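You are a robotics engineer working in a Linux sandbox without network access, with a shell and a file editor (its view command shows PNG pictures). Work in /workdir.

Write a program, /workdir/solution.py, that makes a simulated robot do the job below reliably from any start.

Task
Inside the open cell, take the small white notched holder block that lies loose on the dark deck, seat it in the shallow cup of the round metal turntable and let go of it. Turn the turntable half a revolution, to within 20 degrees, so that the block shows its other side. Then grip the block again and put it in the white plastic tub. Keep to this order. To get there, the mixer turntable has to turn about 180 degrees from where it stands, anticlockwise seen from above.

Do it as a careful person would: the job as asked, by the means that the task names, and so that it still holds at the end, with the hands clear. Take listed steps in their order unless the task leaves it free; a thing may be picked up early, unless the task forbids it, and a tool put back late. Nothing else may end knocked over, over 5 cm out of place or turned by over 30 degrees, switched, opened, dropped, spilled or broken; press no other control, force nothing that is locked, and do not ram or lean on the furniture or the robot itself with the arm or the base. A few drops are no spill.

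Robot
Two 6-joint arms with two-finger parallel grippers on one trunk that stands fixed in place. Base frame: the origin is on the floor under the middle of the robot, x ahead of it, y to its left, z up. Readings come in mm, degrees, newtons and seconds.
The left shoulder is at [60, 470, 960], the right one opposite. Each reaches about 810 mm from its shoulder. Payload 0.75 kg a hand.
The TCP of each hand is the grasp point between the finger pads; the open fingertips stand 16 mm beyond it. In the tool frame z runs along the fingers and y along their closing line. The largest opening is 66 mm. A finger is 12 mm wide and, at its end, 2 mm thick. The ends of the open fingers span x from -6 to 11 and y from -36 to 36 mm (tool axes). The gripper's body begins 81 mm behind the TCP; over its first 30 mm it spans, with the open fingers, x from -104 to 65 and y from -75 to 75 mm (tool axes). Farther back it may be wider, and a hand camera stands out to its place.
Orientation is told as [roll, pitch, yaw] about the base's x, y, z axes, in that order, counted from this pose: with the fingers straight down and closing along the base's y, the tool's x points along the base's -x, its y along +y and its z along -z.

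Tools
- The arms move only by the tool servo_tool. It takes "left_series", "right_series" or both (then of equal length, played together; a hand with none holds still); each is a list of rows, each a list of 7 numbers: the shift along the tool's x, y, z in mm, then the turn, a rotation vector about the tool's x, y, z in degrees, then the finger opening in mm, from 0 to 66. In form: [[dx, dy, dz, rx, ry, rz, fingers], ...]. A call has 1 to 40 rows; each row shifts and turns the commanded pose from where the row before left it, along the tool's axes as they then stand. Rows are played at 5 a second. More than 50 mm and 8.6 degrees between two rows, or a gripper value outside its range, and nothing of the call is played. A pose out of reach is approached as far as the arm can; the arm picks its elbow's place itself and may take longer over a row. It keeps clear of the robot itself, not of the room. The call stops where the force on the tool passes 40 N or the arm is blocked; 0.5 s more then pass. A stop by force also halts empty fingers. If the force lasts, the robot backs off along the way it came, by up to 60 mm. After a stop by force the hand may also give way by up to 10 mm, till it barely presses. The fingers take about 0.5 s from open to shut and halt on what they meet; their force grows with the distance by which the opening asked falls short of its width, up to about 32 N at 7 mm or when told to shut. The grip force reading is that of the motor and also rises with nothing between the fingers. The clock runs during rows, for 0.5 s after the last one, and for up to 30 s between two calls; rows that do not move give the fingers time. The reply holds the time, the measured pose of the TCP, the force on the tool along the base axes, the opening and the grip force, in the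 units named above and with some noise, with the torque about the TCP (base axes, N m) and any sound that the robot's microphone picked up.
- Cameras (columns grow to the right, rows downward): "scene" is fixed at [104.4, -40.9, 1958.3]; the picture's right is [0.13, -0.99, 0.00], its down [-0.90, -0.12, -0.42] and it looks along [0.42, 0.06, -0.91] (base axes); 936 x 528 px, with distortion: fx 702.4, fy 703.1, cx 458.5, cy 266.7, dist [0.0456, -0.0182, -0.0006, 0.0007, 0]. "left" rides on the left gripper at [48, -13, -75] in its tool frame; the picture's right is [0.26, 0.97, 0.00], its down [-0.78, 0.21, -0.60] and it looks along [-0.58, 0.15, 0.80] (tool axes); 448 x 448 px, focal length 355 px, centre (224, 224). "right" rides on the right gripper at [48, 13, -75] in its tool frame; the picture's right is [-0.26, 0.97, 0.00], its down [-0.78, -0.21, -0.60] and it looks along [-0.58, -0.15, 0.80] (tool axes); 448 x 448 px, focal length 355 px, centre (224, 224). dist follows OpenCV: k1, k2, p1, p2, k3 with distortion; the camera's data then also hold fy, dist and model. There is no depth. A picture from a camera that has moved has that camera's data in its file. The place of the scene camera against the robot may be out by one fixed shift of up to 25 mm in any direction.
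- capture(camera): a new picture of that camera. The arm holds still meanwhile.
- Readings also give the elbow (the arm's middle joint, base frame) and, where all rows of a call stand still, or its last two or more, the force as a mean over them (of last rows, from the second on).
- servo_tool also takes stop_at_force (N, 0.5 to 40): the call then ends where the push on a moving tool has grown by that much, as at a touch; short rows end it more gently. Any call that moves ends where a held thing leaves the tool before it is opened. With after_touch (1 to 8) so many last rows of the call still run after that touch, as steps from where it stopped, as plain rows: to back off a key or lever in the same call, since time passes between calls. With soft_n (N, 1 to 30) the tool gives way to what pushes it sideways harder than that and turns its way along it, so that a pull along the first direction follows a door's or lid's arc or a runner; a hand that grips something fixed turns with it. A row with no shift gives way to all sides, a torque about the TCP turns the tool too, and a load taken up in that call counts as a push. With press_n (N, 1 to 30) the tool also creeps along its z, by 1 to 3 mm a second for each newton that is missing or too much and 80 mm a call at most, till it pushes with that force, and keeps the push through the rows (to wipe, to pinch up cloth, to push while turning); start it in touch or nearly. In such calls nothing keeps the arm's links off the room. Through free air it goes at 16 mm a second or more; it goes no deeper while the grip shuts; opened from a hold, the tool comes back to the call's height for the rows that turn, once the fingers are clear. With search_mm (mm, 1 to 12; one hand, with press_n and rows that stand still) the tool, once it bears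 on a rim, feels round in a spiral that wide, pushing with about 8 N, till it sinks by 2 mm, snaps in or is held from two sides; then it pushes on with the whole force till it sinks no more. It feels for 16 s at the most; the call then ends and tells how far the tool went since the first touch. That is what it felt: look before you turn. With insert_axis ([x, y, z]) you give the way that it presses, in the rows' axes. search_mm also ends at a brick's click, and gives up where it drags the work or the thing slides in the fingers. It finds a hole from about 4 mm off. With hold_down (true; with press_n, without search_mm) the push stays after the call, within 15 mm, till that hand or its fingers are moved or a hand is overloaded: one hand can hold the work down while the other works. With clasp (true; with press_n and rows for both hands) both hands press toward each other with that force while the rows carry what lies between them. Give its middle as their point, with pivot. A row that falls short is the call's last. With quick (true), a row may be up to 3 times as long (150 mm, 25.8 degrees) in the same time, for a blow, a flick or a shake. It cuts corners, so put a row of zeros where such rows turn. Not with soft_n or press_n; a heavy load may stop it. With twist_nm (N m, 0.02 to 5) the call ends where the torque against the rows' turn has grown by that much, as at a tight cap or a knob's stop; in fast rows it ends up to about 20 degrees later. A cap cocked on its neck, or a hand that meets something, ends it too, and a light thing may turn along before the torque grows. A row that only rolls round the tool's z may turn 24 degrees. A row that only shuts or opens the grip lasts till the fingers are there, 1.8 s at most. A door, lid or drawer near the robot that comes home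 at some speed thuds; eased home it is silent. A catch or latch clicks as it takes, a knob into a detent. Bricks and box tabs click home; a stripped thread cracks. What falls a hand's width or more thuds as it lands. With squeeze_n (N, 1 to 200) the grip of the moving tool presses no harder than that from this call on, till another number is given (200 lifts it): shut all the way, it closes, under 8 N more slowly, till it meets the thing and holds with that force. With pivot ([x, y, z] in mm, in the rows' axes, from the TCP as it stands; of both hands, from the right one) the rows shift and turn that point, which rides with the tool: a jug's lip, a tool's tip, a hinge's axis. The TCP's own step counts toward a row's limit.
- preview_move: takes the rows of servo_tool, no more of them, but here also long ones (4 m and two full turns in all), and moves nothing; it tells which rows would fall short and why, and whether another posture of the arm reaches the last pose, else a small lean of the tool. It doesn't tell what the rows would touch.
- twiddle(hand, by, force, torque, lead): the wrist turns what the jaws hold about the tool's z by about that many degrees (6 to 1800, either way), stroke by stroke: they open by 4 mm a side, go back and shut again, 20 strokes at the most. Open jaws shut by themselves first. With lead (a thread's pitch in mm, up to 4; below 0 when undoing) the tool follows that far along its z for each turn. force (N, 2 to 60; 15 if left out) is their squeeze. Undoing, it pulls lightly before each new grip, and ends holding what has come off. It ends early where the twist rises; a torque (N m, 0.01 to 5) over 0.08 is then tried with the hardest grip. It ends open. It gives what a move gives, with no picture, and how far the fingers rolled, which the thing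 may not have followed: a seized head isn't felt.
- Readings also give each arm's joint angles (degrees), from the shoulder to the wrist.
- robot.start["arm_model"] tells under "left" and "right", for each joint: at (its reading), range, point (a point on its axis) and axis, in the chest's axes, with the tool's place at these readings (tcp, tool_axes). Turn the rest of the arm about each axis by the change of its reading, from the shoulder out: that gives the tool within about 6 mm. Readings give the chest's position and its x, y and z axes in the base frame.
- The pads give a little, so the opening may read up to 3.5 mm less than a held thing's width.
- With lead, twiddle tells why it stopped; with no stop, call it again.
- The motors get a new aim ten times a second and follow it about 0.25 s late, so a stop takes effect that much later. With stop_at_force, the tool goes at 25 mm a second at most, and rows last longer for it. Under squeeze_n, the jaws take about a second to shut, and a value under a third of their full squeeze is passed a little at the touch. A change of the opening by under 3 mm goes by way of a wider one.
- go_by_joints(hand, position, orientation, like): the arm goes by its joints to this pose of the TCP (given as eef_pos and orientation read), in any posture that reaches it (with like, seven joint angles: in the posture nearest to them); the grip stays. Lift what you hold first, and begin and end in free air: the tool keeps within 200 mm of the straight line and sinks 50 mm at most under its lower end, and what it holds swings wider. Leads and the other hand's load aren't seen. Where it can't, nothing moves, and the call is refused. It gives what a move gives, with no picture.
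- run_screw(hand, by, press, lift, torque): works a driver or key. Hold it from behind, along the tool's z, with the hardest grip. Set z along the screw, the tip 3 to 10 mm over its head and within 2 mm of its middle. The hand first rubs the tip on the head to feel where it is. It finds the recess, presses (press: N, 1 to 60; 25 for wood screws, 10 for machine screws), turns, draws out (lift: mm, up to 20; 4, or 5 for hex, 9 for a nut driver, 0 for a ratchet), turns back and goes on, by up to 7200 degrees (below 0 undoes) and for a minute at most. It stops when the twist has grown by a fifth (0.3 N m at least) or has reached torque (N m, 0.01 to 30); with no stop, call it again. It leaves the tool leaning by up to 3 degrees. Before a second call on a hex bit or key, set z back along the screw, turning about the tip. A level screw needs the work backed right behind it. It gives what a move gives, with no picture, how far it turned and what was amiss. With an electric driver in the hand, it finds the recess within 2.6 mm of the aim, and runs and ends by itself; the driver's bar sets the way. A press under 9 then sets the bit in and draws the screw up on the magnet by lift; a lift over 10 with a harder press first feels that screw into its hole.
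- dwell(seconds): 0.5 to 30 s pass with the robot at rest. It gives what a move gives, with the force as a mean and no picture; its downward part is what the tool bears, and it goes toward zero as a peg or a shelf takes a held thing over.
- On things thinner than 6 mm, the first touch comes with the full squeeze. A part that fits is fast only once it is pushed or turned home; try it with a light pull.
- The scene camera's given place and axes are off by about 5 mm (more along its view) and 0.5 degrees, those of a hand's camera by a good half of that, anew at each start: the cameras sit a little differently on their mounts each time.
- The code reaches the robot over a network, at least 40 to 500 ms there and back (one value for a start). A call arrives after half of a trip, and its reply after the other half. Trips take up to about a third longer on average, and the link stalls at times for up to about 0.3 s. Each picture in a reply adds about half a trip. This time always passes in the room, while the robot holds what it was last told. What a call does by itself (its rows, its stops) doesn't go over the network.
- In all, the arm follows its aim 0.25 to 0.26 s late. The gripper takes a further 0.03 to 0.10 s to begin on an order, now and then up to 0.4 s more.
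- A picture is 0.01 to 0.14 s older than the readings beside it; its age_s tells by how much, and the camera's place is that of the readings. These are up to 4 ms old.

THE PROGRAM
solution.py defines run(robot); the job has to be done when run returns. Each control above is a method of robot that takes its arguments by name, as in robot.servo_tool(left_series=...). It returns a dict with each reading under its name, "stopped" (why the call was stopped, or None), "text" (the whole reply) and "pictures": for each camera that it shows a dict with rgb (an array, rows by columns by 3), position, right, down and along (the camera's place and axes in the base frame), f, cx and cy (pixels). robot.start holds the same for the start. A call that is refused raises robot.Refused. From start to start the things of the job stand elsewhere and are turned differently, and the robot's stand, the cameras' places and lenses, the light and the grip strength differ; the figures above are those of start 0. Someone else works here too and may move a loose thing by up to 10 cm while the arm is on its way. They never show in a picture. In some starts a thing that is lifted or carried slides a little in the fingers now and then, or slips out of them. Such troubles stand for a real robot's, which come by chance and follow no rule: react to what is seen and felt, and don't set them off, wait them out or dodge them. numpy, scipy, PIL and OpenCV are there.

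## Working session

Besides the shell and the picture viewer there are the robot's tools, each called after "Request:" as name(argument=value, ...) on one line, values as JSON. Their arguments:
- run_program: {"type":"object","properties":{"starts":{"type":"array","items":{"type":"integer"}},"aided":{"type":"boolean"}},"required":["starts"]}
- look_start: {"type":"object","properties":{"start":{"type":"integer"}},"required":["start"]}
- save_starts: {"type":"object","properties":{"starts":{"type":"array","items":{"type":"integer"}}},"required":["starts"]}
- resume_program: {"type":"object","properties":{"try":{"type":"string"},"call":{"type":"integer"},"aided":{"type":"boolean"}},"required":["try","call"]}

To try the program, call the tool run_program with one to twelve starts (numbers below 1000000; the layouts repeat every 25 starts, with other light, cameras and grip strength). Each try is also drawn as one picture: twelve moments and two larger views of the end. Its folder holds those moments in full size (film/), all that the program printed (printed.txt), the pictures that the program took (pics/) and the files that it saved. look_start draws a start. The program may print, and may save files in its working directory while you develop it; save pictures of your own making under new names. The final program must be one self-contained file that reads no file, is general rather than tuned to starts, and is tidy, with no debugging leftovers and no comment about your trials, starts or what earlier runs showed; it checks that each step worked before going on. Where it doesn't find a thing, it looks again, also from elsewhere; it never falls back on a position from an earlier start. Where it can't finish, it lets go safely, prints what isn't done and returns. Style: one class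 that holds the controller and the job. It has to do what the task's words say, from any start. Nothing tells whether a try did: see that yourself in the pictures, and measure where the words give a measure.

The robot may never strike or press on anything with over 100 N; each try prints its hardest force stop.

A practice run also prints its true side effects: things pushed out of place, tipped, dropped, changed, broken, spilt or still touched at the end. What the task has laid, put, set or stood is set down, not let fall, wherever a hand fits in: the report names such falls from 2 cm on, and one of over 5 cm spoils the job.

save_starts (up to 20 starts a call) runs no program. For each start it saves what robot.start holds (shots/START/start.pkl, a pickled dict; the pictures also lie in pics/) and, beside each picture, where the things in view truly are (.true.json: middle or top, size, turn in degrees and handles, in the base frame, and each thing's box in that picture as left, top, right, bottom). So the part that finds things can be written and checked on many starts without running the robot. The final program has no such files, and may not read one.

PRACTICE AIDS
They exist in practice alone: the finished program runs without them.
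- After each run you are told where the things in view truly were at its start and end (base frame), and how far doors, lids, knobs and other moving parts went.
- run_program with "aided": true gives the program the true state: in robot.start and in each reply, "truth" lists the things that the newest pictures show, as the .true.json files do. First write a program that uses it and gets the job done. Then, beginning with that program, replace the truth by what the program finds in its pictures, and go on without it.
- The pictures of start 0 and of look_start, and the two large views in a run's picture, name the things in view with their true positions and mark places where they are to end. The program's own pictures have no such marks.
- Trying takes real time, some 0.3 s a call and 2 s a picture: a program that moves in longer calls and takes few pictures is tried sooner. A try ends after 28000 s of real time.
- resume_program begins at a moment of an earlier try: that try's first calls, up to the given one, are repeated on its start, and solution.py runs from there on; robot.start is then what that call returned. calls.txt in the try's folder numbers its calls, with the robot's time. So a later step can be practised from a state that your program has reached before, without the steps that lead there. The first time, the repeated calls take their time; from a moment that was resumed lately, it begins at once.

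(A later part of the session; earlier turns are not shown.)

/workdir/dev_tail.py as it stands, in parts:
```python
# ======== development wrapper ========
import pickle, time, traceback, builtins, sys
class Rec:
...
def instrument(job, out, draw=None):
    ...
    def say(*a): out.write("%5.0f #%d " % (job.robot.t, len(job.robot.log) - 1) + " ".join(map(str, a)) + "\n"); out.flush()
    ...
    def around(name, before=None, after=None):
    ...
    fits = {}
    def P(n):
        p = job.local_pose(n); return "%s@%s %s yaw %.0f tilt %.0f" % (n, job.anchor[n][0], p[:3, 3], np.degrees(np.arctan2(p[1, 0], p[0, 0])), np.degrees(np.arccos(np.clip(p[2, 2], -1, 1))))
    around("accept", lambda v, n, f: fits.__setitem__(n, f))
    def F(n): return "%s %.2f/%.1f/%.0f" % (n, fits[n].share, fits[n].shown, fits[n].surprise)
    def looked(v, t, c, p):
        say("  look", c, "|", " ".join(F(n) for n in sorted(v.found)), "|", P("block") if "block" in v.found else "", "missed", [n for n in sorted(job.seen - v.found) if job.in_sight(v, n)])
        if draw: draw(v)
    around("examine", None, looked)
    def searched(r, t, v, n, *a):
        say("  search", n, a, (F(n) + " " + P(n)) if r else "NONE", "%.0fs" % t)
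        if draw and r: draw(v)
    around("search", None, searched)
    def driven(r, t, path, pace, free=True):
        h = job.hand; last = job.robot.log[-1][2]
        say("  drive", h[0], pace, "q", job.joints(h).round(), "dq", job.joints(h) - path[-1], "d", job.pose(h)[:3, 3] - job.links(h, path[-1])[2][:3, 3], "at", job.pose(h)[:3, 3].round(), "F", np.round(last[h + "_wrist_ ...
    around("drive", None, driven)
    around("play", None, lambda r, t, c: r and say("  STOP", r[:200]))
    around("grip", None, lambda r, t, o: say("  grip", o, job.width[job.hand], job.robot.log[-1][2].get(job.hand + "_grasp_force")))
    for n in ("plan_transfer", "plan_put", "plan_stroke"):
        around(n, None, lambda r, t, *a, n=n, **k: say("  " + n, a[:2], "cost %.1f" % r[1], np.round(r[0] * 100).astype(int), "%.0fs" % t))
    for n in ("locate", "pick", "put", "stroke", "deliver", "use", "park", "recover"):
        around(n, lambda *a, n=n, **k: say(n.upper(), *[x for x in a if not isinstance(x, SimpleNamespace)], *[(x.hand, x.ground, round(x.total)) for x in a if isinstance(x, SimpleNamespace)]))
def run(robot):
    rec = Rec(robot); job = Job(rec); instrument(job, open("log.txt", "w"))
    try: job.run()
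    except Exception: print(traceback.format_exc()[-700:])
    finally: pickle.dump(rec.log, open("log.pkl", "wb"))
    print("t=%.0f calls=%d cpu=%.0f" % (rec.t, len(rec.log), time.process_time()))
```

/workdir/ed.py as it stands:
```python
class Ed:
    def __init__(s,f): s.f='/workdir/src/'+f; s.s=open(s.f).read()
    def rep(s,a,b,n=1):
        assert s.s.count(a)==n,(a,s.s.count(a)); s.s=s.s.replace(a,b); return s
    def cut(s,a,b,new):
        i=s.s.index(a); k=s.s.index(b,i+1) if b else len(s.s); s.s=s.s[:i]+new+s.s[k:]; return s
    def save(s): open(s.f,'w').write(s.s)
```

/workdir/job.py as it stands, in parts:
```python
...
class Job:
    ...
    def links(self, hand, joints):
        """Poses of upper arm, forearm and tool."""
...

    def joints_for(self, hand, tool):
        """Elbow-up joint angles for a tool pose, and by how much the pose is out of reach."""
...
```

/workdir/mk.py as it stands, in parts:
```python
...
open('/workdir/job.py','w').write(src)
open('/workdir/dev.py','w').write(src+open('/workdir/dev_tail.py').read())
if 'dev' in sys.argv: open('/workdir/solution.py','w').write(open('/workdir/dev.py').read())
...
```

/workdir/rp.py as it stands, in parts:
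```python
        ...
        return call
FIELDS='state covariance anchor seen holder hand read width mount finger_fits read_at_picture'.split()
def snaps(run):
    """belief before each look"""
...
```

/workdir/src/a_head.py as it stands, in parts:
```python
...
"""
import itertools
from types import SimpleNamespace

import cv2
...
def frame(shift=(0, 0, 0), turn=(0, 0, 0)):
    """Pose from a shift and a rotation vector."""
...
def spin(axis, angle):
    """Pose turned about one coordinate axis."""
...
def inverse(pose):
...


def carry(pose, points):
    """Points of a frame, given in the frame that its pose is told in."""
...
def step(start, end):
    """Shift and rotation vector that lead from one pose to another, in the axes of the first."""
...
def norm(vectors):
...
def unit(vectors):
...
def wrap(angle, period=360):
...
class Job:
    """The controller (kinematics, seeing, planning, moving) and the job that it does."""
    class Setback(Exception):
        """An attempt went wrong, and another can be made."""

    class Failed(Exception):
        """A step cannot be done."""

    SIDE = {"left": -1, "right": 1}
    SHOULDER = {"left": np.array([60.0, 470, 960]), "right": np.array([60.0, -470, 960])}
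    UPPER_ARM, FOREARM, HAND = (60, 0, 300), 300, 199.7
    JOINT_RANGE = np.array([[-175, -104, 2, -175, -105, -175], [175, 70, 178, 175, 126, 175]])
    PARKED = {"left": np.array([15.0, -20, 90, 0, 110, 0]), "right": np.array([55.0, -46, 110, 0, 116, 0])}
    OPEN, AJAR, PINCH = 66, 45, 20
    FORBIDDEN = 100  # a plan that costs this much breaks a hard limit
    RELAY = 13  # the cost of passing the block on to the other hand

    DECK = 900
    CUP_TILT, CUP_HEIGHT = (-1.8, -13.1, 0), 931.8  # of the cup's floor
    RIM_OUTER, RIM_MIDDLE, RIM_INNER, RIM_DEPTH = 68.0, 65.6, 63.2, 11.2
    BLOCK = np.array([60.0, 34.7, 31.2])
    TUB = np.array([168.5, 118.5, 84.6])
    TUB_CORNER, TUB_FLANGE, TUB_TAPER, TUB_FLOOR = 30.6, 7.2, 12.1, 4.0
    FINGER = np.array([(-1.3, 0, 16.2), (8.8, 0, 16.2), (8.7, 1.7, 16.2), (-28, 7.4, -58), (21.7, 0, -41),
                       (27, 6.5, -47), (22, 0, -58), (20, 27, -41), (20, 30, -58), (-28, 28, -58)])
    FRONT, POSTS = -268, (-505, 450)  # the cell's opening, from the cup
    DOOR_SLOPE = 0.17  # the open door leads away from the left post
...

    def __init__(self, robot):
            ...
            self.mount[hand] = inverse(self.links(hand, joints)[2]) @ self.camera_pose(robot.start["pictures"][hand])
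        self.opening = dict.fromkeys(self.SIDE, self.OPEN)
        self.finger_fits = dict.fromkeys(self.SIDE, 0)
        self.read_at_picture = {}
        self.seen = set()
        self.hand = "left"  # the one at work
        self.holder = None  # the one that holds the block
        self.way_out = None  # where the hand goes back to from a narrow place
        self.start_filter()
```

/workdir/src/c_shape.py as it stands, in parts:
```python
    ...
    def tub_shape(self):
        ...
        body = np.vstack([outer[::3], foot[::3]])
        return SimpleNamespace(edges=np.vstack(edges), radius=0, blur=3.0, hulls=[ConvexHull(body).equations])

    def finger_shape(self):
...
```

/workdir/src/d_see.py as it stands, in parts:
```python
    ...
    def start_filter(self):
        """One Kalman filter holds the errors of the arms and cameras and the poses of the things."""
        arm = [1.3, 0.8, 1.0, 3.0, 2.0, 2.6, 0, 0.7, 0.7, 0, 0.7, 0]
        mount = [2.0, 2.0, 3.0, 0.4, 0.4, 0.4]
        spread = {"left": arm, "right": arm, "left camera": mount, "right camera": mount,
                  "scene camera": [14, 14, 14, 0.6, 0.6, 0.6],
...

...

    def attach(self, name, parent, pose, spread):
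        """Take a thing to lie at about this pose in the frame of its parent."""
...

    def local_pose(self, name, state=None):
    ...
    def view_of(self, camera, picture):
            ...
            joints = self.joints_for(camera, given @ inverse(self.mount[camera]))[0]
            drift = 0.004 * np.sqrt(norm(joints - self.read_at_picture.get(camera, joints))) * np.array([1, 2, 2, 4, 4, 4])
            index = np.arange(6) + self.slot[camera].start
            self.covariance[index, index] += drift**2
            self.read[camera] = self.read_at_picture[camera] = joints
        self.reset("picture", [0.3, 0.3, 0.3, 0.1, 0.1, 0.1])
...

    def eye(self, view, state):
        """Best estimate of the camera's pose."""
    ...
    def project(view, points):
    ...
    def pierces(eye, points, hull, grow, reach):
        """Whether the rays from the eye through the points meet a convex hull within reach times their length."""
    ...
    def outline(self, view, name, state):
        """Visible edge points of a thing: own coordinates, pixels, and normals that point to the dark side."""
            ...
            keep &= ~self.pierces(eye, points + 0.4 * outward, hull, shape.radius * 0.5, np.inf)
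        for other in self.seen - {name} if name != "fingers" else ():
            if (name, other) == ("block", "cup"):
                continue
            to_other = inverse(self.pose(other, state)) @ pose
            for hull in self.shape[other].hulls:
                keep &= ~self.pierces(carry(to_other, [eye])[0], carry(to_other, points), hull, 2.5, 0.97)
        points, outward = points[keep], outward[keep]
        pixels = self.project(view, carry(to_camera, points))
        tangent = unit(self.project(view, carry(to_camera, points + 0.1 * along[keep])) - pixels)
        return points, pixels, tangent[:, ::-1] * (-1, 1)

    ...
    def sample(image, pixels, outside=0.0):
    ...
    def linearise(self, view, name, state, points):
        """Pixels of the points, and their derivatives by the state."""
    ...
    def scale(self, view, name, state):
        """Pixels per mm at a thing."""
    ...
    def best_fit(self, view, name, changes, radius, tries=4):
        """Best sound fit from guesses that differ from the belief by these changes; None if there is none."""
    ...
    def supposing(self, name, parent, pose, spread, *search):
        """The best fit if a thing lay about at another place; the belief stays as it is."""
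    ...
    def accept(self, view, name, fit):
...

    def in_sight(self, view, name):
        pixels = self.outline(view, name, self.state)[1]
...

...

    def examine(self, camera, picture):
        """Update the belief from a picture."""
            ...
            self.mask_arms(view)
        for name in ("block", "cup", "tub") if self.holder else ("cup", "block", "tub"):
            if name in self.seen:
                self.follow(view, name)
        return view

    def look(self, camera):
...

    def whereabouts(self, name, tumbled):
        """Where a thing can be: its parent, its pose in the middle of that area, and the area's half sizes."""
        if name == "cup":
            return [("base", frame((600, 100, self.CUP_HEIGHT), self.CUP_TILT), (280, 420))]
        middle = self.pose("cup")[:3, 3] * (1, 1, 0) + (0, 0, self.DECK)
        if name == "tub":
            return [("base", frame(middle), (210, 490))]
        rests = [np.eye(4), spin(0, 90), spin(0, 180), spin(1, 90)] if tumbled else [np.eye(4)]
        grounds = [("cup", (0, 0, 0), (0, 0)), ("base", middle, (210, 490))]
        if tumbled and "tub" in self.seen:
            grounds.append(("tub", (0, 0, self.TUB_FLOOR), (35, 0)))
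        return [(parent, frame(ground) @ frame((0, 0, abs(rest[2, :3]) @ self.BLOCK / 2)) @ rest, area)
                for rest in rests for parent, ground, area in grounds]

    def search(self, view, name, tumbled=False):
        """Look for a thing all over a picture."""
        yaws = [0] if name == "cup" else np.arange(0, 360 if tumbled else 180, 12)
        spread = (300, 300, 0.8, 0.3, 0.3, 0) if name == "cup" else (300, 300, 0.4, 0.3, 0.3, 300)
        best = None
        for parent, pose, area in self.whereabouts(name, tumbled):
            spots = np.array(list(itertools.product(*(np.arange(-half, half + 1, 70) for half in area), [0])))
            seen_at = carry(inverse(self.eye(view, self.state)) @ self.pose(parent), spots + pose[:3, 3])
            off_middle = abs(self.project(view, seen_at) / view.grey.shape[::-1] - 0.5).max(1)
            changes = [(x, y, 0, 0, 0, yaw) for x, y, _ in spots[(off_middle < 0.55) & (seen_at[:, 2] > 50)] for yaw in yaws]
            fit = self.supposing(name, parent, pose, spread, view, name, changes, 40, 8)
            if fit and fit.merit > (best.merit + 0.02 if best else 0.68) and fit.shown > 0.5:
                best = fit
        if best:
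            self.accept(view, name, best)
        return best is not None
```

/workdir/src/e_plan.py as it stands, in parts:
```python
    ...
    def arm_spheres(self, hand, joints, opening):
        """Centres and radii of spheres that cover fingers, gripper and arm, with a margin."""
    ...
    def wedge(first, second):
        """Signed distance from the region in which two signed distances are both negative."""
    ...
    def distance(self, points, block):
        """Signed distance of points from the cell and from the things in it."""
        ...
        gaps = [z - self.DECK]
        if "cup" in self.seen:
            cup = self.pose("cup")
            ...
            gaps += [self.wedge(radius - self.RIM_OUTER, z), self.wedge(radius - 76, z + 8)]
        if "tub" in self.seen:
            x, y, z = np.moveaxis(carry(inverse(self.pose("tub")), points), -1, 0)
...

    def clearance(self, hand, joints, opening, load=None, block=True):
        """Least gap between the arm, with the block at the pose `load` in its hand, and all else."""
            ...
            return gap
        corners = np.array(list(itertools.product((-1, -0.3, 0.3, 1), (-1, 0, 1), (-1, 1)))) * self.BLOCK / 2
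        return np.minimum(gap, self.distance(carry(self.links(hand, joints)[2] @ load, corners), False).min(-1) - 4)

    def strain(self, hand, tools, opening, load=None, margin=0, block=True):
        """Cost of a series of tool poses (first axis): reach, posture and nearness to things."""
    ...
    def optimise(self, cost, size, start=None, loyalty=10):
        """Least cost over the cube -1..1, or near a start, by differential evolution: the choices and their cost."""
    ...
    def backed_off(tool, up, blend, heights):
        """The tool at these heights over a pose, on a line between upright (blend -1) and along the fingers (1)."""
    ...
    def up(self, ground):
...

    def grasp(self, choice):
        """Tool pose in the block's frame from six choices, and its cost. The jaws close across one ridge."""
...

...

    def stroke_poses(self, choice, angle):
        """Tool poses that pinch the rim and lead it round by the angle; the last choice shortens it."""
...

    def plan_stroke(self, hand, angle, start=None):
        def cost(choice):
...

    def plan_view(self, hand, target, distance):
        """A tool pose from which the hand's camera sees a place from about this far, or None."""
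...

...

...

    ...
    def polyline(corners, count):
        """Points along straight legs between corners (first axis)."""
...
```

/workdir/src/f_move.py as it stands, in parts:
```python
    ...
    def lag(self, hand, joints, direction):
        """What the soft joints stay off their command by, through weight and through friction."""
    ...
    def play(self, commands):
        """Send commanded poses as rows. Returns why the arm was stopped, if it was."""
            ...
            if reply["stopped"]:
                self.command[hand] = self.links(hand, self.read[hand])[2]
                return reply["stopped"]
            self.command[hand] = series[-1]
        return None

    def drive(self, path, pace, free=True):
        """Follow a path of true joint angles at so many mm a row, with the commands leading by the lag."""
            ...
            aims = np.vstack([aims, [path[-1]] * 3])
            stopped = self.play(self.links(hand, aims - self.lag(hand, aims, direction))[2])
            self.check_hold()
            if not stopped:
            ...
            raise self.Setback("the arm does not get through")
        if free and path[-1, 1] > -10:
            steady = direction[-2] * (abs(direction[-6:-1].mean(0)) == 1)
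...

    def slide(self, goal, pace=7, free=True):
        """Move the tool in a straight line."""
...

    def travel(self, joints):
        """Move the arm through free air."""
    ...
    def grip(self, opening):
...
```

```bash
cd /workdir && cp -r src src_009 && cat > p1.py <<'E'
from ed import Ed
e=Ed('a_head.py')
e.rep('''    JOINT_RANGE = np.array([[-175, -104, 2, -175, -105, -175], [175, 70, 178, 175, 126, 175]])
''','''    JOINT_RANGE = np.array([[-175, -104, 2, -175, -105, -175], [175, 70, 178, 175, 126, 175]])
    JOINT_DOUBT = np.array([1.3, 0.8, 1.0, 3.0, 2.0, 2.6, 0, 0.7, 0.7, 0, 0.7, 0])  # offsets, and bending under weight
''')
e.rep('''    RELAY = 13  # the cost of passing the block on to the other hand
''','''    DETOUR = 13  # the cost of setting the block down on the deck for a new grasp
''')
e.rep('''    BLOCK = np.array([60.0, 34.7, 31.2])
''','''    BLOCK = np.array([60.0, 34.7, 31.2])
    BLOCK_POINTS = np.array([(end * x, y, z) for end in (-1, 1) for y in (-17.35, 0, 17.35)
                             for x, z in ((9, -15.6), (30, -15.6), (30, -5.5), (26.5, 15.6), (18.5, 15.6))])
    UPRIGHT, ON_END, ON_SIDE, UPSIDE_DOWN = RESTS = np.eye(4), spin(1, 99.6), spin(0, 90), spin(0, 180)
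''')
e.rep('''        self.opening = dict.fromkeys''','''        self.adrift = set()  # hands whose commanded pose is only roughly known
        self.opening = dict.fromkeys''')
e.rep('''        self.seen = set()
''','''        self.seen = set()
        self.missed_at = {}
''')
e.rep('''        self.start_filter()
''','''        self.turned = 0  # the turntable, so far
        self.start_filter()
''')
e.save()

e=Ed('c_shape.py')
e.rep('''        return SimpleNamespace(edges=np.vstack(edges), radius=0, blur=3.0, hulls=[ConvexHull(body).equations])
''','''        mouth = (outer - self.TUB_FLANGE * out)[::3]
        return SimpleNamespace(edges=np.vstack(edges), radius=0, blur=3.0, hulls=[ConvexHull(body).equations],
                               mouth=ConvexHull(np.vstack([mouth, mouth + (0, 0, 0.5)])).equations)
''')
e.save()

e=Ed('d_see.py')
e.rep('''        arm = [1.3, 0.8, 1.0, 3.0, 2.0, 2.6, 0, 0.7, 0.7, 0, 0.7, 0]
''','')
e.rep('''{"left": arm, "right": arm, "left camera"''','''{"left": self.JOINT_DOUBT, "right": self.JOINT_DOUBT, "left camera"''')
e.rep('''            drift = 0.004 * np.sqrt(norm(joints - self.read_at_picture.get(camera, joints))) * np.array([1, 2, 2, 4, 4, 4])
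            index = np.arange(6) + self.slot[camera].start
            self.covariance[index, index] += drift**2
''','''            travelled = norm(joints - self.read_at_picture.get(camera, joints))
            self.loosen(camera, 0.004 * np.sqrt(travelled) * np.array([1, 2, 2, 4, 4, 4]))
''')
e.rep('''    def attach(self''','''    def loosen(self, name, spread):
        index = self.slot[name].start + np.arange(len(spread))
        self.covariance[index, index] += np.square(spread)

    def attach(self''')
e.cut('''        for other in self.seen - {name}''','''        points, outward = points[keep]''','''        for other in self.seen - {name} if name != "fingers" else ():
            to_other = inverse(self.pose(other, state)) @ pose
            rays = carry(to_other, [eye])[0], carry(to_other, points)
            if (name, other) == ("block", "tub") and self.anchor[name][0] == other:
                keep &= self.pierces(*rays, self.shape[other].mouth, 0, 1)
            elif (name, other) != ("block", "cup"):
                for hull in self.shape[other].hulls:
                    keep &= ~self.pierces(*rays, hull, 2.5, 0.97)
''')
e.cut('''    def in_sight(self''','''    def examine(self''','''    def points_in_sight(self, view, name):
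        pixels = self.outline(view, name, self.state)[1]
        return int(self.sample(view.free, pixels[None]).sum()) if len(pixels) else 0

    def in_sight(self, view, name):
        return self.points_in_sight(view, name) >= 14

    def follow(self, view, name):
        """Look for a thing where it is believed to be, and the held block also where it may have slid to.

        The less sure its place in the picture is, the more of it must show and agree.
        """
        pixels, slopes = self.linearise(view, name, self.state, np.zeros((1, 3)))
        doubt = np.sqrt(np.trace(slopes[0] @ self.covariance @ slopes[0].T)) / self.scale(view, name, self.state)
        share, shown = np.interp(doubt, (1, 8), (0.5, 0.68)), np.interp(doubt, (6, 12), (0, 0.5))
        fits = self.fit(view, name, self.state, 0, 1.5), self.best_fit(view, name, np.zeros((1, 6)), 2 + 2.5 * doubt)
        fits = [fit for fit in fits if fit and fit.share > share and fit.shown > shown and fit.surprise < 30]
        fit = max(fits, key=lambda fit: fit.merit, default=None)
        if name == "block" and self.holder and not (fit and fit.share > 0.8):
            turns, spread = np.outer(np.arange(-48, 49, 8), np.eye(6)[4]), (12, 0.5, 12, 2, 30, 2)
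            moved = self.supposing(name, self.holder, self.local_pose(name), spread, view, name, turns, 20)
            if moved and moved.merit > (fit.merit + 0.1 if fit else 0.65):
                fit = moved
        if fit:
            self.accept(view, name, fit)

''')
e.rep('''        for name in ("block", "cup", "tub") if self.holder else ("cup", "block", "tub"):
            if name in self.seen:
                self.follow(view, name)
''','''        weight = {name: self.points_in_sight(view, name) for name in sorted(self.seen)}
        if self.holder:
            weight["block"] = np.inf
        for name in sorted(weight, key=weight.get, reverse=True):
            if self.in_sight(view, name):
                self.follow(view, name)
''')
e.cut('''    def whereabouts(self''',None,'''    def whereabouts(self, name, tumbled):
        """Where a thing can be: its parent, its pose in the middle of that area, the area's half sizes, its yaws."""
        if name == "cup":
            return [("base", frame((600, 100, self.CUP_HEIGHT), self.CUP_TILT), (280, 420), [0])]
        middle = self.pose("cup")[:3, 3] * (1, 1, 0) + (0, 0, self.DECK)
        if name == "tub":
            return [("base", frame(middle), (210, 490), range(0, 180, 12))]
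        grounds = [("cup", (0, 0, 0), (0, 0)), ("base", middle, (210, 490))]
        if tumbled and "tub" in self.seen:
            grounds.append(("tub", (0, 0, self.TUB_FLOOR), (35, 0)))
        return [(parent, frame(ground) @ frame((0, 0, self.height(rest))) @ rest, area,
                 range(0, 180 if abs(rest[2, 2]) > 0.5 else 360, 12))
                for rest in (self.RESTS if tumbled else [self.UPRIGHT]) for parent, ground, area in grounds]

    def search(self, view, name, tumbled=False):
        """Look for a thing all over a picture. A block that has tumbled may lie on any side, and not quite flat."""
        spread = (300, 300, 0.8, 0.3, 0.3, 0) if name == "cup" else (300, 300, 0.4, 0.3, 0.3, 300)
        if name == "block" and tumbled:
            spread = (300, 300, 2.5, 5, 5, 300)
        best = None
        for parent, pose, area, yaws in self.whereabouts(name, tumbled):
            spots = np.array(list(itertools.product(*(np.arange(-half, half + 1, 70) for half in area), [0])))
            seen_at = carry(inverse(self.eye(view, self.state)) @ self.pose(parent), spots + pose[:3, 3])
            off_middle = abs(self.project(view, seen_at) / view.grey.shape[::-1] - 0.5).max(1)
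            spots = spots[(off_middle < 0.55) & (seen_at[:, 2] > 50)]
            changes = [(x, y, 0, 0, 0, yaw) for x, y, _ in spots for yaw in yaws]
            fit = self.supposing(name, parent, pose, spread, view, name, changes, 40, 8)
            if fit and fit.merit > (best.merit + 0.02 if best else 0.68) and fit.shown > 0.5:
                best = fit
                if fit.merit > 0.96:
                    break
        if best:
            self.accept(view, name, best)
        return best is not None

''')
e.save()

e=Ed('e_plan.py')
e.rep('if "cup" in self.seen:','if "cup" in self.anchor:').rep('if "tub" in self.seen:','if "tub" in self.anchor:')
e.rep('''        corners = np.array(list(itertools.product((-1, -0.3, 0.3, 1), (-1, 0, 1), (-1, 1)))) * self.BLOCK / 2
        return np.minimum(gap, self.distance(carry(self.links(hand, joints)[2] @ load, corners), False).min(-1) - 4)
''','''        points = carry(self.links(hand, joints)[2] @ load, self.BLOCK_POINTS)
        return np.minimum(gap, self.distance(points, False).min(-1) - 4)
''')
e.cut('''    def grasp(self''','''    def stroke_poses(''','''    def height(self, block):
        """How high the block's middle lies above its lowest point."""
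        return -(block[..., 2, :3] @ self.BLOCK_POINTS.T).min(-1)

    def nearest_rest(self, block):
        """The way of lying that the block settles into from a pose."""
        rests = [rest @ spin(2, flip) for rest in self.RESTS for flip in (0, 180)]
        return max(rests, key=lambda rest: rest[2, :3] @ block[2, :3])

    def grasp(self, choice, lying):
        """Tool pose in the frame of the block as it lies, from six choices, and its cost. The jaws take one ridge."""
        ridge, flip, lean, side_lean, depth = np.moveaxis(choice, -1, 0)[:5]
        on_side = abs(lying[2, 1]) > 0.7
        across = spin(0, 90 * on_side)
        down = -(lying @ across)[2, :3]
        tool = frame(np.multiply.outer(np.where(ridge > 0, 1, -1), (22 if on_side else 19.5, 0, 0))) @ across
        tool = tool @ spin(1, np.degrees(np.arctan2(down[0], down[2])) + 60 * lean) @ spin(0, 25 * side_lean**3)
        tool = tool @ spin(2, 180 * (flip > 0)) @ frame(np.multiply.outer(depth, (0, 0, 5.5)) + (-3.7, 0, -13.5))
        return tool, 3 * lean**2 + 25 * abs(side_lean) ** 3 + 1.5 * (depth - 0.6) ** 2

    def pick_cost(self, hand, block, grasp, blend, ground, real=True):
        tools = self.backed_off(block @ grasp, self.up(ground), blend, (0, 15, 40, 70))
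        return self.strain(hand, tools, self.OPEN, block=real)

    def placement(self, plan, choice, load):
        """The poses of block and tool at the release, from seven choices; the height to come down from; the cost."""
        x, y, yaw, pitch, roll, gap = np.moveaxis(choice, -1, 0)[:6]
        gap = np.maximum(gap + 0.6, 0) * (50 if plan.ground == "tub" else 4)
        if plan.ground == "tub":  # any side of the block may lie down there, so the choices set the tool's way
            site, area = self.pose("tub") @ frame((0, 0, self.TUB_FLOOR)), (55, 30)
            shoulder = carry(inverse(site), [self.SHOULDER[plan.hand]])[0]
            turn = spin(2, np.degrees(np.arctan2(-shoulder[1], -shoulder[0]))) @ spin(1, 150 - 38 * pitch)
            turn = turn @ spin(0, 30 * roll**3) @ spin(2, 180 * yaw) @ load * (1, 1, 1, 0) + np.diag((0, 0, 0, 1))
            fall = self.height(turn) + gap - self.BLOCK[2] / 2 - np.interp(abs(turn[..., 2, 0]), (0.93, 0.98), (0, 10))
            tilt = np.degrees(np.arccos(np.clip(turn[..., 2, 2], -1, 1)))
            rise, cost = 104 - gap, 0.5 * fall + np.maximum(fall - 13, 0) + 0.12 * tilt + 50 * (fall > 43)
        else:
            site, area = self.pose("cup"), (0, 0)
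            if plan.ground == "base":
                site, area = frame((site[0, 3] + self.FRONT + 145, 20, self.DECK)), (50, 160)
            tilt = spin(1, 30 * pitch**3) @ spin(0, 15 * roll**3)
            turn = spin(2, 180 * yaw) @ tilt @ plan.rest
            fall = self.height(turn) + gap - self.height(plan.rest)
            tilt = np.degrees(np.arccos(np.clip(tilt[..., 2, 2], -1, 1)))
            tips = (tilt > 6) * (plan.rest[2, 0] ** 2 > 0.5)  # on its end the block has little footing
            rise, cost = 40 + 0 * gap, tilt + 3 * gap + self.FORBIDDEN * ((fall > 14) | tips)
            upward = inverse(load)[..., :2, 2] @ plan.rest[2, :2] > 0.01  # either end may point up
            load = load @ spin(2, 180 * upward)
        block = site @ frame(np.stack([x * area[0], y * area[1], self.height(turn) + gap], -1)) @ turn
        return block, block @ inverse(load), rise, cost

    def put_poses(self, plan, choice, load, shares):
        """Tool poses at these shares of the way up from a placement; the block's pose there; the placement's cost."""
        block, tool, rise, cost = self.placement(plan, choice, load)
        way = self.backed_off(tool, self.up(plan.ground), choice[..., 6], 1)[..., :3, 3] - tool[..., :3, 3]
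        return frame(np.multiply.outer(shares, rise)[..., None] * way) @ tool, block, cost

    def put_cost(self, plan, choice, load):
        tools, block, cost = self.put_poses(plan, choice, load, np.linspace(0, 1, 6 if plan.ground == "tub" else 3))
        if plan.onward:
            grasp = self.grasp(plan.onward.choice, plan.rest)[0]
            cost = cost + self.pick_cost(plan.onward.hand, block, grasp, 0.5, "base", real=False)
        tools[0] = frame(4.5 * self.up(plan.ground)) @ tools[0]
        return cost + self.strain(plan.hand, tools, self.AJAR, load, block=False)

    def plan_transfer(self, plan, start=None, lying=None):
        """Choices for a grasp (6) and a placement (7) that suit each other, and their cost.

        With `lying` the block is taken to lie that way, at some handy place.
        """
        def cost(choice):
            grasp, total = self.grasp(choice[:, :6], self.local_pose("block") if lying is None else lying)
            if lying is None:
                total += self.pick_cost(plan.hand, self.pose("block"), grasp, choice[:, 5], self.anchor["block"][0])
            else:
                total += self.tilt_cost(lying, grasp)
            return total + self.put_cost(plan, choice[:, 6:], inverse(grasp))
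        if start is not None or plan.ground == "cup":
            return self.optimise(cost, 13, start)
        return min((self.optimise(cost, 13) for _ in range(3)), key=lambda result: result[1])

    def plan_put(self, plan, start=None):
        """Choices for a placement of the block as it lies in the hand, and their cost."""
        return self.optimise(lambda choice: self.put_cost(plan, choice, self.local_pose("block")), 7, start)

    def new_plan(self, hand, ground, rest=UPRIGHT, onward=None, lying=None):
        """A plan for a hand to put the block on a ground, to rest there in a way that suits an onward plan."""
        plan = SimpleNamespace(hand=hand, ground=ground, rest=rest, onward=onward)
        plan.choice, plan.cost = self.plan_put(plan) if self.holder else self.plan_transfer(plan, lying=lying)
        return plan

'''.replace('''            if lying is None:
                total += self.pick_cost(plan.hand, self.pose("block"), grasp, choice[:, 5], self.anchor["block"][0])
            else:
                total += self.tilt_cost(lying, grasp)
''','''            if lying is None:
                total += self.pick_cost(plan.hand, self.pose("block"), grasp, choice[:, 5], self.anchor["block"][0])
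'''))
e.save()

e=Ed('f_move.py')
e.rep('''                self.command[hand] = self.links(hand, self.read[hand])[2]
''','''                self.command[hand] = self.links(hand, self.read[hand])[2]
                self.adrift.add(hand)
''')
e.rep('''            stopped = self.play(self.links(hand, aims - self.lag(hand, aims, direction))[2])
''','''            commands = aims - self.lag(hand, aims, direction)
            stopped = self.play(self.links(hand, commands)[2])
''')
e.cut('''        if free and path[-1, 1] > -10:''','''    def slide(''','''        miss, weighted = self.read[hand] - path[-1], path[-1, 1] > -10
        if free and hand in self.adrift:
            self.command[hand] = self.links(hand, commands[-1] + miss)[2]
            if weighted:
                self.adrift.remove(hand)
        elif free and weighted:
            steady = direction[-2] * (abs(direction[-6:-1].mean(0)) == 1)
            self.extra_lag[hand] += 0.25 * np.clip(miss, -0.6, 0.6) * np.array([abs(steady), -steady])

''')
e.save()
E
python3 p1.py && cat > src/g_job.py <<'E'
    # ---------------------------------------------------------------- the job

    def sees(self, camera, name, tumbled=False):
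        view = self.look(camera)
        return name in view.found or self.search(view, name, tumbled)

    def view_from_near(self, place, distance):
        tool = self.plan_view(self.hand, place, distance)
        try:
            if tool is not None:
                self.travel(self.joints_for(self.hand, tool)[0])
        except self.Setback as setback:
            self.recover(setback)

    def locate(self, name, tumbled=False):
        """See a thing with the hand's camera: where it was last, else where a look round shows it."""
        for attempt, y in enumerate((60, -130, 250, 60, -130, 250, -300, 420)):
            if name in self.seen:
                place = self.pose(name)[:3, 3] + attempt * self.random.uniform(-12, 12, 3)
                self.view_from_near(place, 330 if name == "tub" else 240)
                if self.sees(self.hand, name, tumbled):
                    return
                self.seen.discard(name)
                if attempt:  # the arm may be less well known than it seems
                    self.loosen(self.hand, self.JOINT_DOUBT)
            if not self.sees("scene", name, tumbled):
                self.view_from_near((self.random.uniform(470, 580), y, self.DECK), 380)
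                self.sees(self.hand, name, tumbled)
        raise self.Failed(f"the {name} was not found")

    def survey(self):
        for camera in ("left", "scene"):
            view = self.examine(camera, self.robot.start["pictures"][camera])
            for name in ("cup", "block", "tub"):
                if name not in self.seen and (name == "cup" or "cup" in self.seen):
                    self.search(view, name)
        if self.pose("right")[1, 3] > -300:  # it is in the left arm's way
            self.hand = "right"
            self.use("left")
        for name in ("cup", "tub"):
            self.locate(name)

    def is_missing(self, view, name):
        """Whether a thing fails to show. That no longer counts at a place where it was missed and found again."""
        if name not in self.seen - view.found or not self.in_sight(view, name):
            return False
        place, before = self.pose(name)[:3, 3], self.missed_at.get(name)
        self.missed_at[name] = place
        return before is None or norm(place - before) > 6

    def approach(self, name, goal, stages, replan):
        """Lead the hand down to a thing, correcting by sight; goal(share) is the pose at a share of the way up."""
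        for share in stages:
            for _ in range(5):
                if share == 1:
                    self.travel(self.joints_for(self.hand, goal(1))[0])
                else:
                    self.way_out = goal(1)
                    self.slide(goal(share))
                view = self.look(self.hand)
                if (share == 1 or name == "block") and self.is_missing(view, name):
                    raise self.Setback(f"the {name} is not where it was")
                if share == 1:
                    replan()
                miss = step(self.pose(self.hand), goal(share))
                if norm(miss[:3]) < 2.5 + 4 * share and norm(miss[3:]) < 3:
                    break
                if share < 1 and norm(miss[:3]) > 18:
                    raise self.Setback(f"the {name} has moved")
            else:
                if norm(miss[:3]) > 5 + 4 * share:
                    raise self.Setback(f"the hand does not settle at the {name}")

    def withdraw(self):
        """Leave a narrow place the way the hand came in."""
        goal, self.way_out = self.way_out, None
        if goal is not None:
            self.slide(goal)

    def refine(self, plan, planner):
        """Adapt a plan to what has been seen since; make a new one if it no longer suits."""
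        plan.choice, cost = planner(plan.choice)
        if cost > plan.cost + 15:
            plan.choice, cost = min((plan.choice, cost), planner(None), key=lambda result: result[1])
            plan.cost = cost
        if cost >= self.FORBIDDEN:
            raise self.Setback("the plan no longer suits")

    def pick(self, plan):
        hand, ground = self.hand, self.anchor["block"][0]

        def goal(share):
            tool = self.pose("block") @ self.grasp(plan.choice[:6], self.local_pose("block"))[0]
            return self.backed_off(tool, self.up(ground), plan.choice[5], 70 * share)

        self.grip(self.OPEN)
        self.approach("block", goal, (1, 0.45, 0), lambda: self.refine(plan, partial(self.plan_transfer, plan)))
        self.grip(0)
        if not self.BLOCK[2] - 4 < self.width[hand] < self.BLOCK[1] + 3:
            raise self.Setback("the fingers have not closed on the block")
        self.holder, plan.choice = hand, plan.choice[6:]
        load = self.squared(inverse(self.pose(hand)) @ self.pose("block"))
        self.attach("block", hand, load, (2.5, 0.5, 2.5, 2, 5, 2))
        self.look(hand)
        self.withdraw()

    @staticmethod
    def aligned(pose, direction, wanted):
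        """A pose turned about its own middle by the least turn that brings one direction onto another."""
        axis = np.cross(direction, wanted)
        turn = frame(turn=unit(axis) * np.degrees(np.arctan2(norm(axis), direction @ wanted)))
        return frame(pose[:3, 3]) @ turn @ frame(-pose[:3, 3]) @ pose

    def squared(self, load):
        """A pose of the block in the hand as the shut jaws leave it: in their middle and square to them."""
        across = load[:3, abs(load[1, :3]).argmax()]
        return frame((0, -load[1, 3], 0)) @ self.aligned(load, across * np.sign(across[1]), np.eye(3)[1])

    def settled(self, block, ground):
        """The pose in which the block comes to rest on a ground."""
        block = self.aligned(block, block[:3, :3] @ self.nearest_rest(block)[2, :3], np.eye(3)[2])
        block[2, 3] = {"base": self.DECK, "cup": 0, "tub": self.TUB_FLOOR}[ground] + self.height(block)
        return block

    def put(self, plan):
        def goal(share):
            return self.put_poses(plan, plan.choice, self.local_pose("block"), share)[0]

        def replan():
            self.refine(plan, partial(self.plan_put, plan))

        self.look(self.hand)
        replan()
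        self.approach(plan.ground, goal, (1, 0.3), replan)
        self.slide(goal(0), 4, free=False)
        self.release(plan.ground)

    def release(self, ground):
        block = self.settled(inverse(self.pose(ground)) @ self.pose("block"), ground)
        self.grip(self.AJAR)
        self.holder = None
        self.attach("block", ground, block, (4, 4, 0.5, 0.4, 0.4, 5))
        self.withdraw()
        self.grip(self.OPEN)

    def hands_for(self, *names):
        """The hands that may reach all these things."""
        return [hand for hand, shoulder in self.SHOULDER.items()
                if all(norm(self.pose(name)[:3, 3] - shoulder) < 860 for name in names)]

    def cheapest(self, plans):
        """The best of the plans that keep within the hard limits, or None."""
        return min((plan for plan in plans if plan.cost < self.FORBIDDEN), key=lambda plan: plan.cost, default=None)

    def plan_carry(self, goal, regripped):
        """The best way to take the block to a goal: directly, or by way of the deck for a new grasp.

        That grasp may be the other hand's. A block that has tumbled is righted for the cup by way of its end.
        """
        direct = self.cheapest(self.new_plan(hand, goal) for hand in self.hands_for("block", goal))
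        if direct and (direct.cost < self.DETOUR or goal == "cup" or regripped):
            return direct
        lying = self.nearest_rest(self.local_pose("block"))
        for rest in [self.ON_END, lying] if goal == "cup" and lying[2, 2] < 0.5 else [lying]:
            onward = self.cheapest(self.new_plan(hand, goal, lying=rest) for hand in self.hands_for(goal))
            if direct and not (onward and onward.cost + self.DETOUR < direct.cost):
                break
            for hand in sorted(self.hands_for("block"), key=lambda hand: hand != self.hand):
                detour = self.new_plan(hand, "base", rest, onward)
                if detour.cost < (direct.cost if direct else self.FORBIDDEN):
                    return detour
        if not direct:
            raise self.Setback(f"no hand can take the block to the {goal}")
        return direct

    def plan_set_down(self):
        """A plan to put the held block on the deck, upright if that can be done."""
        for rest in self.RESTS:
            plan = self.new_plan(self.hand, "base", rest)
            if plan.cost < self.FORBIDDEN:
                return plan
        raise self.Setback("there is no way to set the block down")

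    def use(self, hand):
        """Park the working hand and take the other one to work."""
        if hand != self.hand:
            self.park()
            self.hand = hand
        if hand == "right" and self.joints(hand)[0] < 20:  # back off the shut door, fold, and swing to the opening
            if self.clearance(hand, self.joints(hand), self.OPEN) < 10:
                self.slide(frame((-110, 0, 0)) @ self.pose(hand), 12)
            folded = np.append(self.joints(hand)[0], self.PARKED[hand][1:])
            self.drive(self.polyline(np.array([self.joints(hand), folded, self.PARKED[hand]]), 16), 20)

    def park(self):
        self.travel(self.PARKED[self.hand])

    def lies_in(self, goal):
        """Whether the block is believed to stand in the cup or to lie in the tub."""
        block = inverse(self.pose(goal)) @ self.pose("block")
        if goal == "cup":
            return self.anchor["block"][0] == "cup" and norm(block[:2, 3]) < 28 and block[2, 2] > 0.98
        return self.anchor["block"][0] == "tub" and (abs(block[:2, 3]) < self.TUB[:2] / 2).all()

    def stays_in_tub(self):
        """Check on the block just released in the tub. White on white may not show; then it must show nowhere else."""
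        if self.sees(self.hand, "block", True) and self.lies_in("tub"):
            return True
        self.park()
        return not self.sees("scene", "block", True) or self.lies_in("tub")

    def recover(self, setback):
        print(f"Trying again: {setback}.")
        if not self.holder and self.opening[self.hand] == 0:
            self.grip(self.AJAR)
        try:
            self.withdraw()
        except self.Setback as further:
            print(f"Trying again: {further}.")

    def deliver(self, goal):
        """Take the block to the cup or the tub, and begin anew after each setback."""
        plan, tumbled = None, False
        for _ in range(16):
            try:
                if not self.holder:
                    self.grip(self.OPEN)
                    self.locate("block", tumbled)
                    if self.lies_in(goal):
                        return
                    plan = self.plan_carry(goal, regripped=plan is not None and plan.ground == "base")
                    if plan.hand != self.hand:
                        self.use(plan.hand)
                        self.locate(goal)
                        self.locate("block", tumbled)
                    tumbled = True
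                    self.pick(plan)
                elif plan.cost >= self.FORBIDDEN or plan.ground == "base":
                    plan = self.plan_set_down()
                else:
                    self.locate(goal)
                self.put(plan)
                if plan.ground == "tub" and self.stays_in_tub():
                    return
            except self.Setback as setback:
                self.recover(setback)
        raise self.Failed(f"the block did not get into the {goal}")

    def stroke(self, angle):
        """Pinch the turntable's rim and lead it round by up to this angle."""
        hand = self.hand
        plan = SimpleNamespace()
        plan.choice, plan.cost = self.plan_stroke(angle)
        if plan.cost >= self.FORBIDDEN:
            raise self.Setback("no grip on the rim is in reach")

        def goal(share):
            return frame(45 * share * self.up("cup")) @ self.stroke_poses(plan.choice, angle)[0][0]

        self.grip(self.PINCH)
        self.approach("cup", goal, (1, 0.35, 0), lambda: self.refine(plan, partial(self.plan_stroke, angle)))
        self.grip(0)
        before = self.pose(hand)
        try:
            if not 0.7 < self.width[hand] < 11:
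                raise self.Setback("the fingers have not closed on the rim")
            self.drive(self.joints_for(hand, self.stroke_poses(plan.choice, angle)[0])[0], 6, free=False)
        finally:
            led = before[:3, :3] @ step(before, self.pose(hand))[3:] @ self.up("cup")
            self.turned += led
            self.attach("block", "cup", spin(2, led) @ self.local_pose("block"), (4, 4, 0.5, 0.4, 0.4, 10))
            self.way_out = frame(45 * self.up("cup")) @ self.pose(hand)
            self.grip(self.PINCH)
        self.withdraw()

    def block_yaw(self):
        block = self.local_pose("block")
        return np.degrees(np.arctan2(block[1, 0], block[0, 0]))

    def turn_table(self):
        """Turn in strokes of about a quarter turn, so that the block's angle tells how far each one has gone."""
        for _ in range(10):
            before, yaw = self.turned, self.block_yaw()
            if abs(180 - before) < 7:
                return
            try:
                self.use("left")
                self.stroke((180 - before) / np.ceil(abs(180 - before) / 100))
            except self.Setback as setback:
                self.recover(setback)
            self.grip(self.OPEN)
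            self.locate("block", tumbled=True)
            if self.lies_in("cup"):
                half = (self.turned - before) / 2
                self.turned = before + half + wrap(self.block_yaw() - yaw - half, 180)
            else:
                self.deliver("cup")
            print(f"The turntable has turned by {self.turned:.0f} degrees.")
        if abs(180 - self.turned) > 18:
            raise self.Failed(f"the turntable has turned by {self.turned:.0f} degrees")

    def set_down(self):
        """Put the held block on the deck, or else on whatever lies below it."""
        try:
            self.put(self.plan_set_down())
        except self.Setback:
            if self.holder:
                self.way_out = self.pose(self.hand)
                drops = frame(np.outer(np.arange(0, 400, 2), (0, 0, -1))) @ self.way_out
                joints = self.joints_for(self.hand, drops)[0]
                touches = self.clearance(self.hand, joints, self.AJAR, self.local_pose("block")) < -3
                self.slide(drops[touches.argmax()], free=False)
                self.release("base")

    def clear_hands(self):
        """Leave the hands empty and out of the cell."""
        for _ in range(3):
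            try:
                if self.holder:
                    self.set_down()
                self.grip(max(self.opening[self.hand], self.PINCH))
                self.withdraw()
                self.grip(self.OPEN)
                self.park()
                return
            except (self.Setback, self.robot.Refused) as trouble:
                print(f"The hand is not yet clear: {trouble}.")

    def run(self):
        steps = [("find the turntable and the tub", self.survey),
                 ("seat the block in the cup", partial(self.deliver, "cup")),
                 ("turn the turntable by half a revolution", self.turn_table),
                 ("put the block in the tub", partial(self.deliver, "tub"))]
        try:
            while steps:
                steps[0][1]()
                print(f"Done: {steps.pop(0)[0]}.")
        except (self.Failed, self.Setback, self.robot.Refused) as trouble:
            print(f"Stopped: {trouble}. Not done: {'; '.join(name for name, _ in steps)}.")
        self.clear_hands()


def run(robot):
    Job(robot).run()
E
python3 - <<'E'
import sys; sys.path.insert(0,'/workdir')
from ed import Ed
Ed('a_head.py').rep('import itertools\n','import itertools\nfrom functools import partial\n').save()
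e=Ed('e_plan.py')
e.cut('    def plan_stroke(','    def plan_view(','''    def plan_stroke(self, angle, start=None):
        """Choices for a stroke at the rim that keeps the fingers off the block, and their cost."""
        hand, cup, lift = self.hand, self.pose("cup"), frame(45 * self.up("cup"))
        swept = norm(self.local_pose("block")[:2, 3]) + 38

        def cost(choice):
            tools, done = self.stroke_poses(choice, angle)
            series = np.concatenate([[lift @ tools[0]], tools[::3], [lift @ tools[-1]]])
            fingers = carry(inverse(cup), self.arm_spheres(hand, self.joints_for(hand, tools[0])[0], self.PINCH)[0][:, :64])
            gap = self.wedge(norm(fingers[..., :2]) - swept, fingers[..., 2] - 35).min(1)
            total = self.strain(hand, series, self.PINCH, block=False) + np.where(gap < 0, 50 - 5 * gap, 0)
            return total + 2 * choice[:, 2] ** 2 + 12 * abs(choice[:, 3]) ** 3 + 25 * (1 - done / angle)
        return self.optimise(cost, 5, start)

''').save()
s=open('/workdir/dev_tail.py').read()
s=s.replace('''    around("examine", None, looked)''','''    job.snaps = []
    around("examine", lambda c, p: job.snaps.append((len(job.robot.log) - 1, c, p, copy.deepcopy({k: getattr(job, k) for k in FIELDS}))), looked)''')
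s=s.replace("import pickle, time,","FIELDS='state covariance anchor seen holder hand read width mount finger_fits read_at_picture'.split()\nimport copy, pickle, time,")
s=s.replace('''say("  " + n, a[:2], "cost''','''say("  " + n, (a[0].hand, a[0].ground, a[0].rest[2, :3].round(), "lying" if k.get("lying") is not None else "") if n != "plan_stroke" else a[0], "cost''')
s=s.replace("round(x.total)","round(x.cost)")
s=s.replace('''    finally: pickle.dump(rec.log, open("log.pkl", "wb"))''','''    finally:
        pickle.dump((robot.start, job.snaps), open("snaps.pkl", "wb"))
        pickle.dump([(n, k, {a: b for a, b in r.items() if a != "pictures"}) for n, k, r in rec.log], open("log.pkl", "wb"))''')
open('/workdir/dev_tail.py','w').write(s)
E
python3 mk.py && python3 -c "import job" && ls runs/*/snaps.pkl && df -h /workdir | tail -1 && time python3 ev.py 009_start11 009_start5 009_start7
```

```text
runs/007_start3/snaps.pkl
runs/008_start23/snaps.pkl
runs/009_start11/snaps.pkl
runs/009_start5/snaps.pkl
runs/009_start7/snaps.pkl
/dev/vda        252G  3.1G   79G   4% /
009_start11 2:c80 4:t96 6:b87 9:b99 11:b100 13:b90 15:b89 17:b90 20:b89,c72 22:b92,c80 24:b90,c85 30:b98,c80 34:b94,c88 36:b69,c74 38:b57,c60 45:b84[1mm 5d],c95,T! 48:b86,c90 50:B!,c78 52:b94,c63 59:b87,c95,t63 61:b80,c95,t59 64:b87,c73 66:b94,c68 68:b87,c78 70:b93[2mm 1d],c83 72:b82,c77 74:b95 76:b95 82:b99,c95 87:b95,c69,t99 88s:b87,c95 90:b54,c74,T! 91s:b87,c96 93:B!,c70,T! 94s:b87,c95 96:B!,c59,T! 97s:b87,c96 99:B!,c68,T! 100s:b87,c96 102:B!,c70,T! 103s:b87,c95 105:B!,c58,T! 106s:b87,c97 108:b55,c62,T! 109s:b87,c96
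009_start5 2:c81 4:c100,t97 6:b100,c95 9:b96 11:b95 13:b92 15:b89 17:b91 20:b86,c69 22:b89,c72 28:b97,c77 32:b85,c84 34:b68,c83 36:B!,c70 43:b68,c93,t78 46:b80,c84 48:B!,c84 50:b71,c62 52:b100,c65 54:b82,c69 61:b66[1mm 5d],c93,t86 63:b84,c93,t100 66:b81,c87 68:b55,c79 70:b63,C! 73:b65,c79 75:b72,c71 77:b88,c68 79:b86,c79 81:b91[2mm 1d],c74 83:b86,c71 85:b90,t100 87:b95,t100 89:
009_start7 2:b97[11mm 0d],c87 4:c95,t97 6:b89,c84 8:b100,c100 10:b93,c88 12:b90 14:b93 16:b89 19:b86,c78 21:b91,c76 27:b96,c84 31:b70,C! 33:b65,c81 35:b57,c77 42:b82,c96,t86 45:b88,C! 47:b100,c81 49:b95,c79 51:b100,c79 58:b88,c95,t82 60:b90,c93,t83 63:b91,c72 65:b90,c68 67:b84,c68 69:b86,c69 71:b82,c70 74:b84 76:b89 82:b99,t93 88:b100[4mm 0d],c93,t96 90:b96[2mm 0d],t93 92:b96,t87 94:b95,t92 96:b86 98:b92 100:b89,t76 102:b84,t69 104:t74
real	0m18.061s
user	0m17.862s
sys	0m0.192s
```

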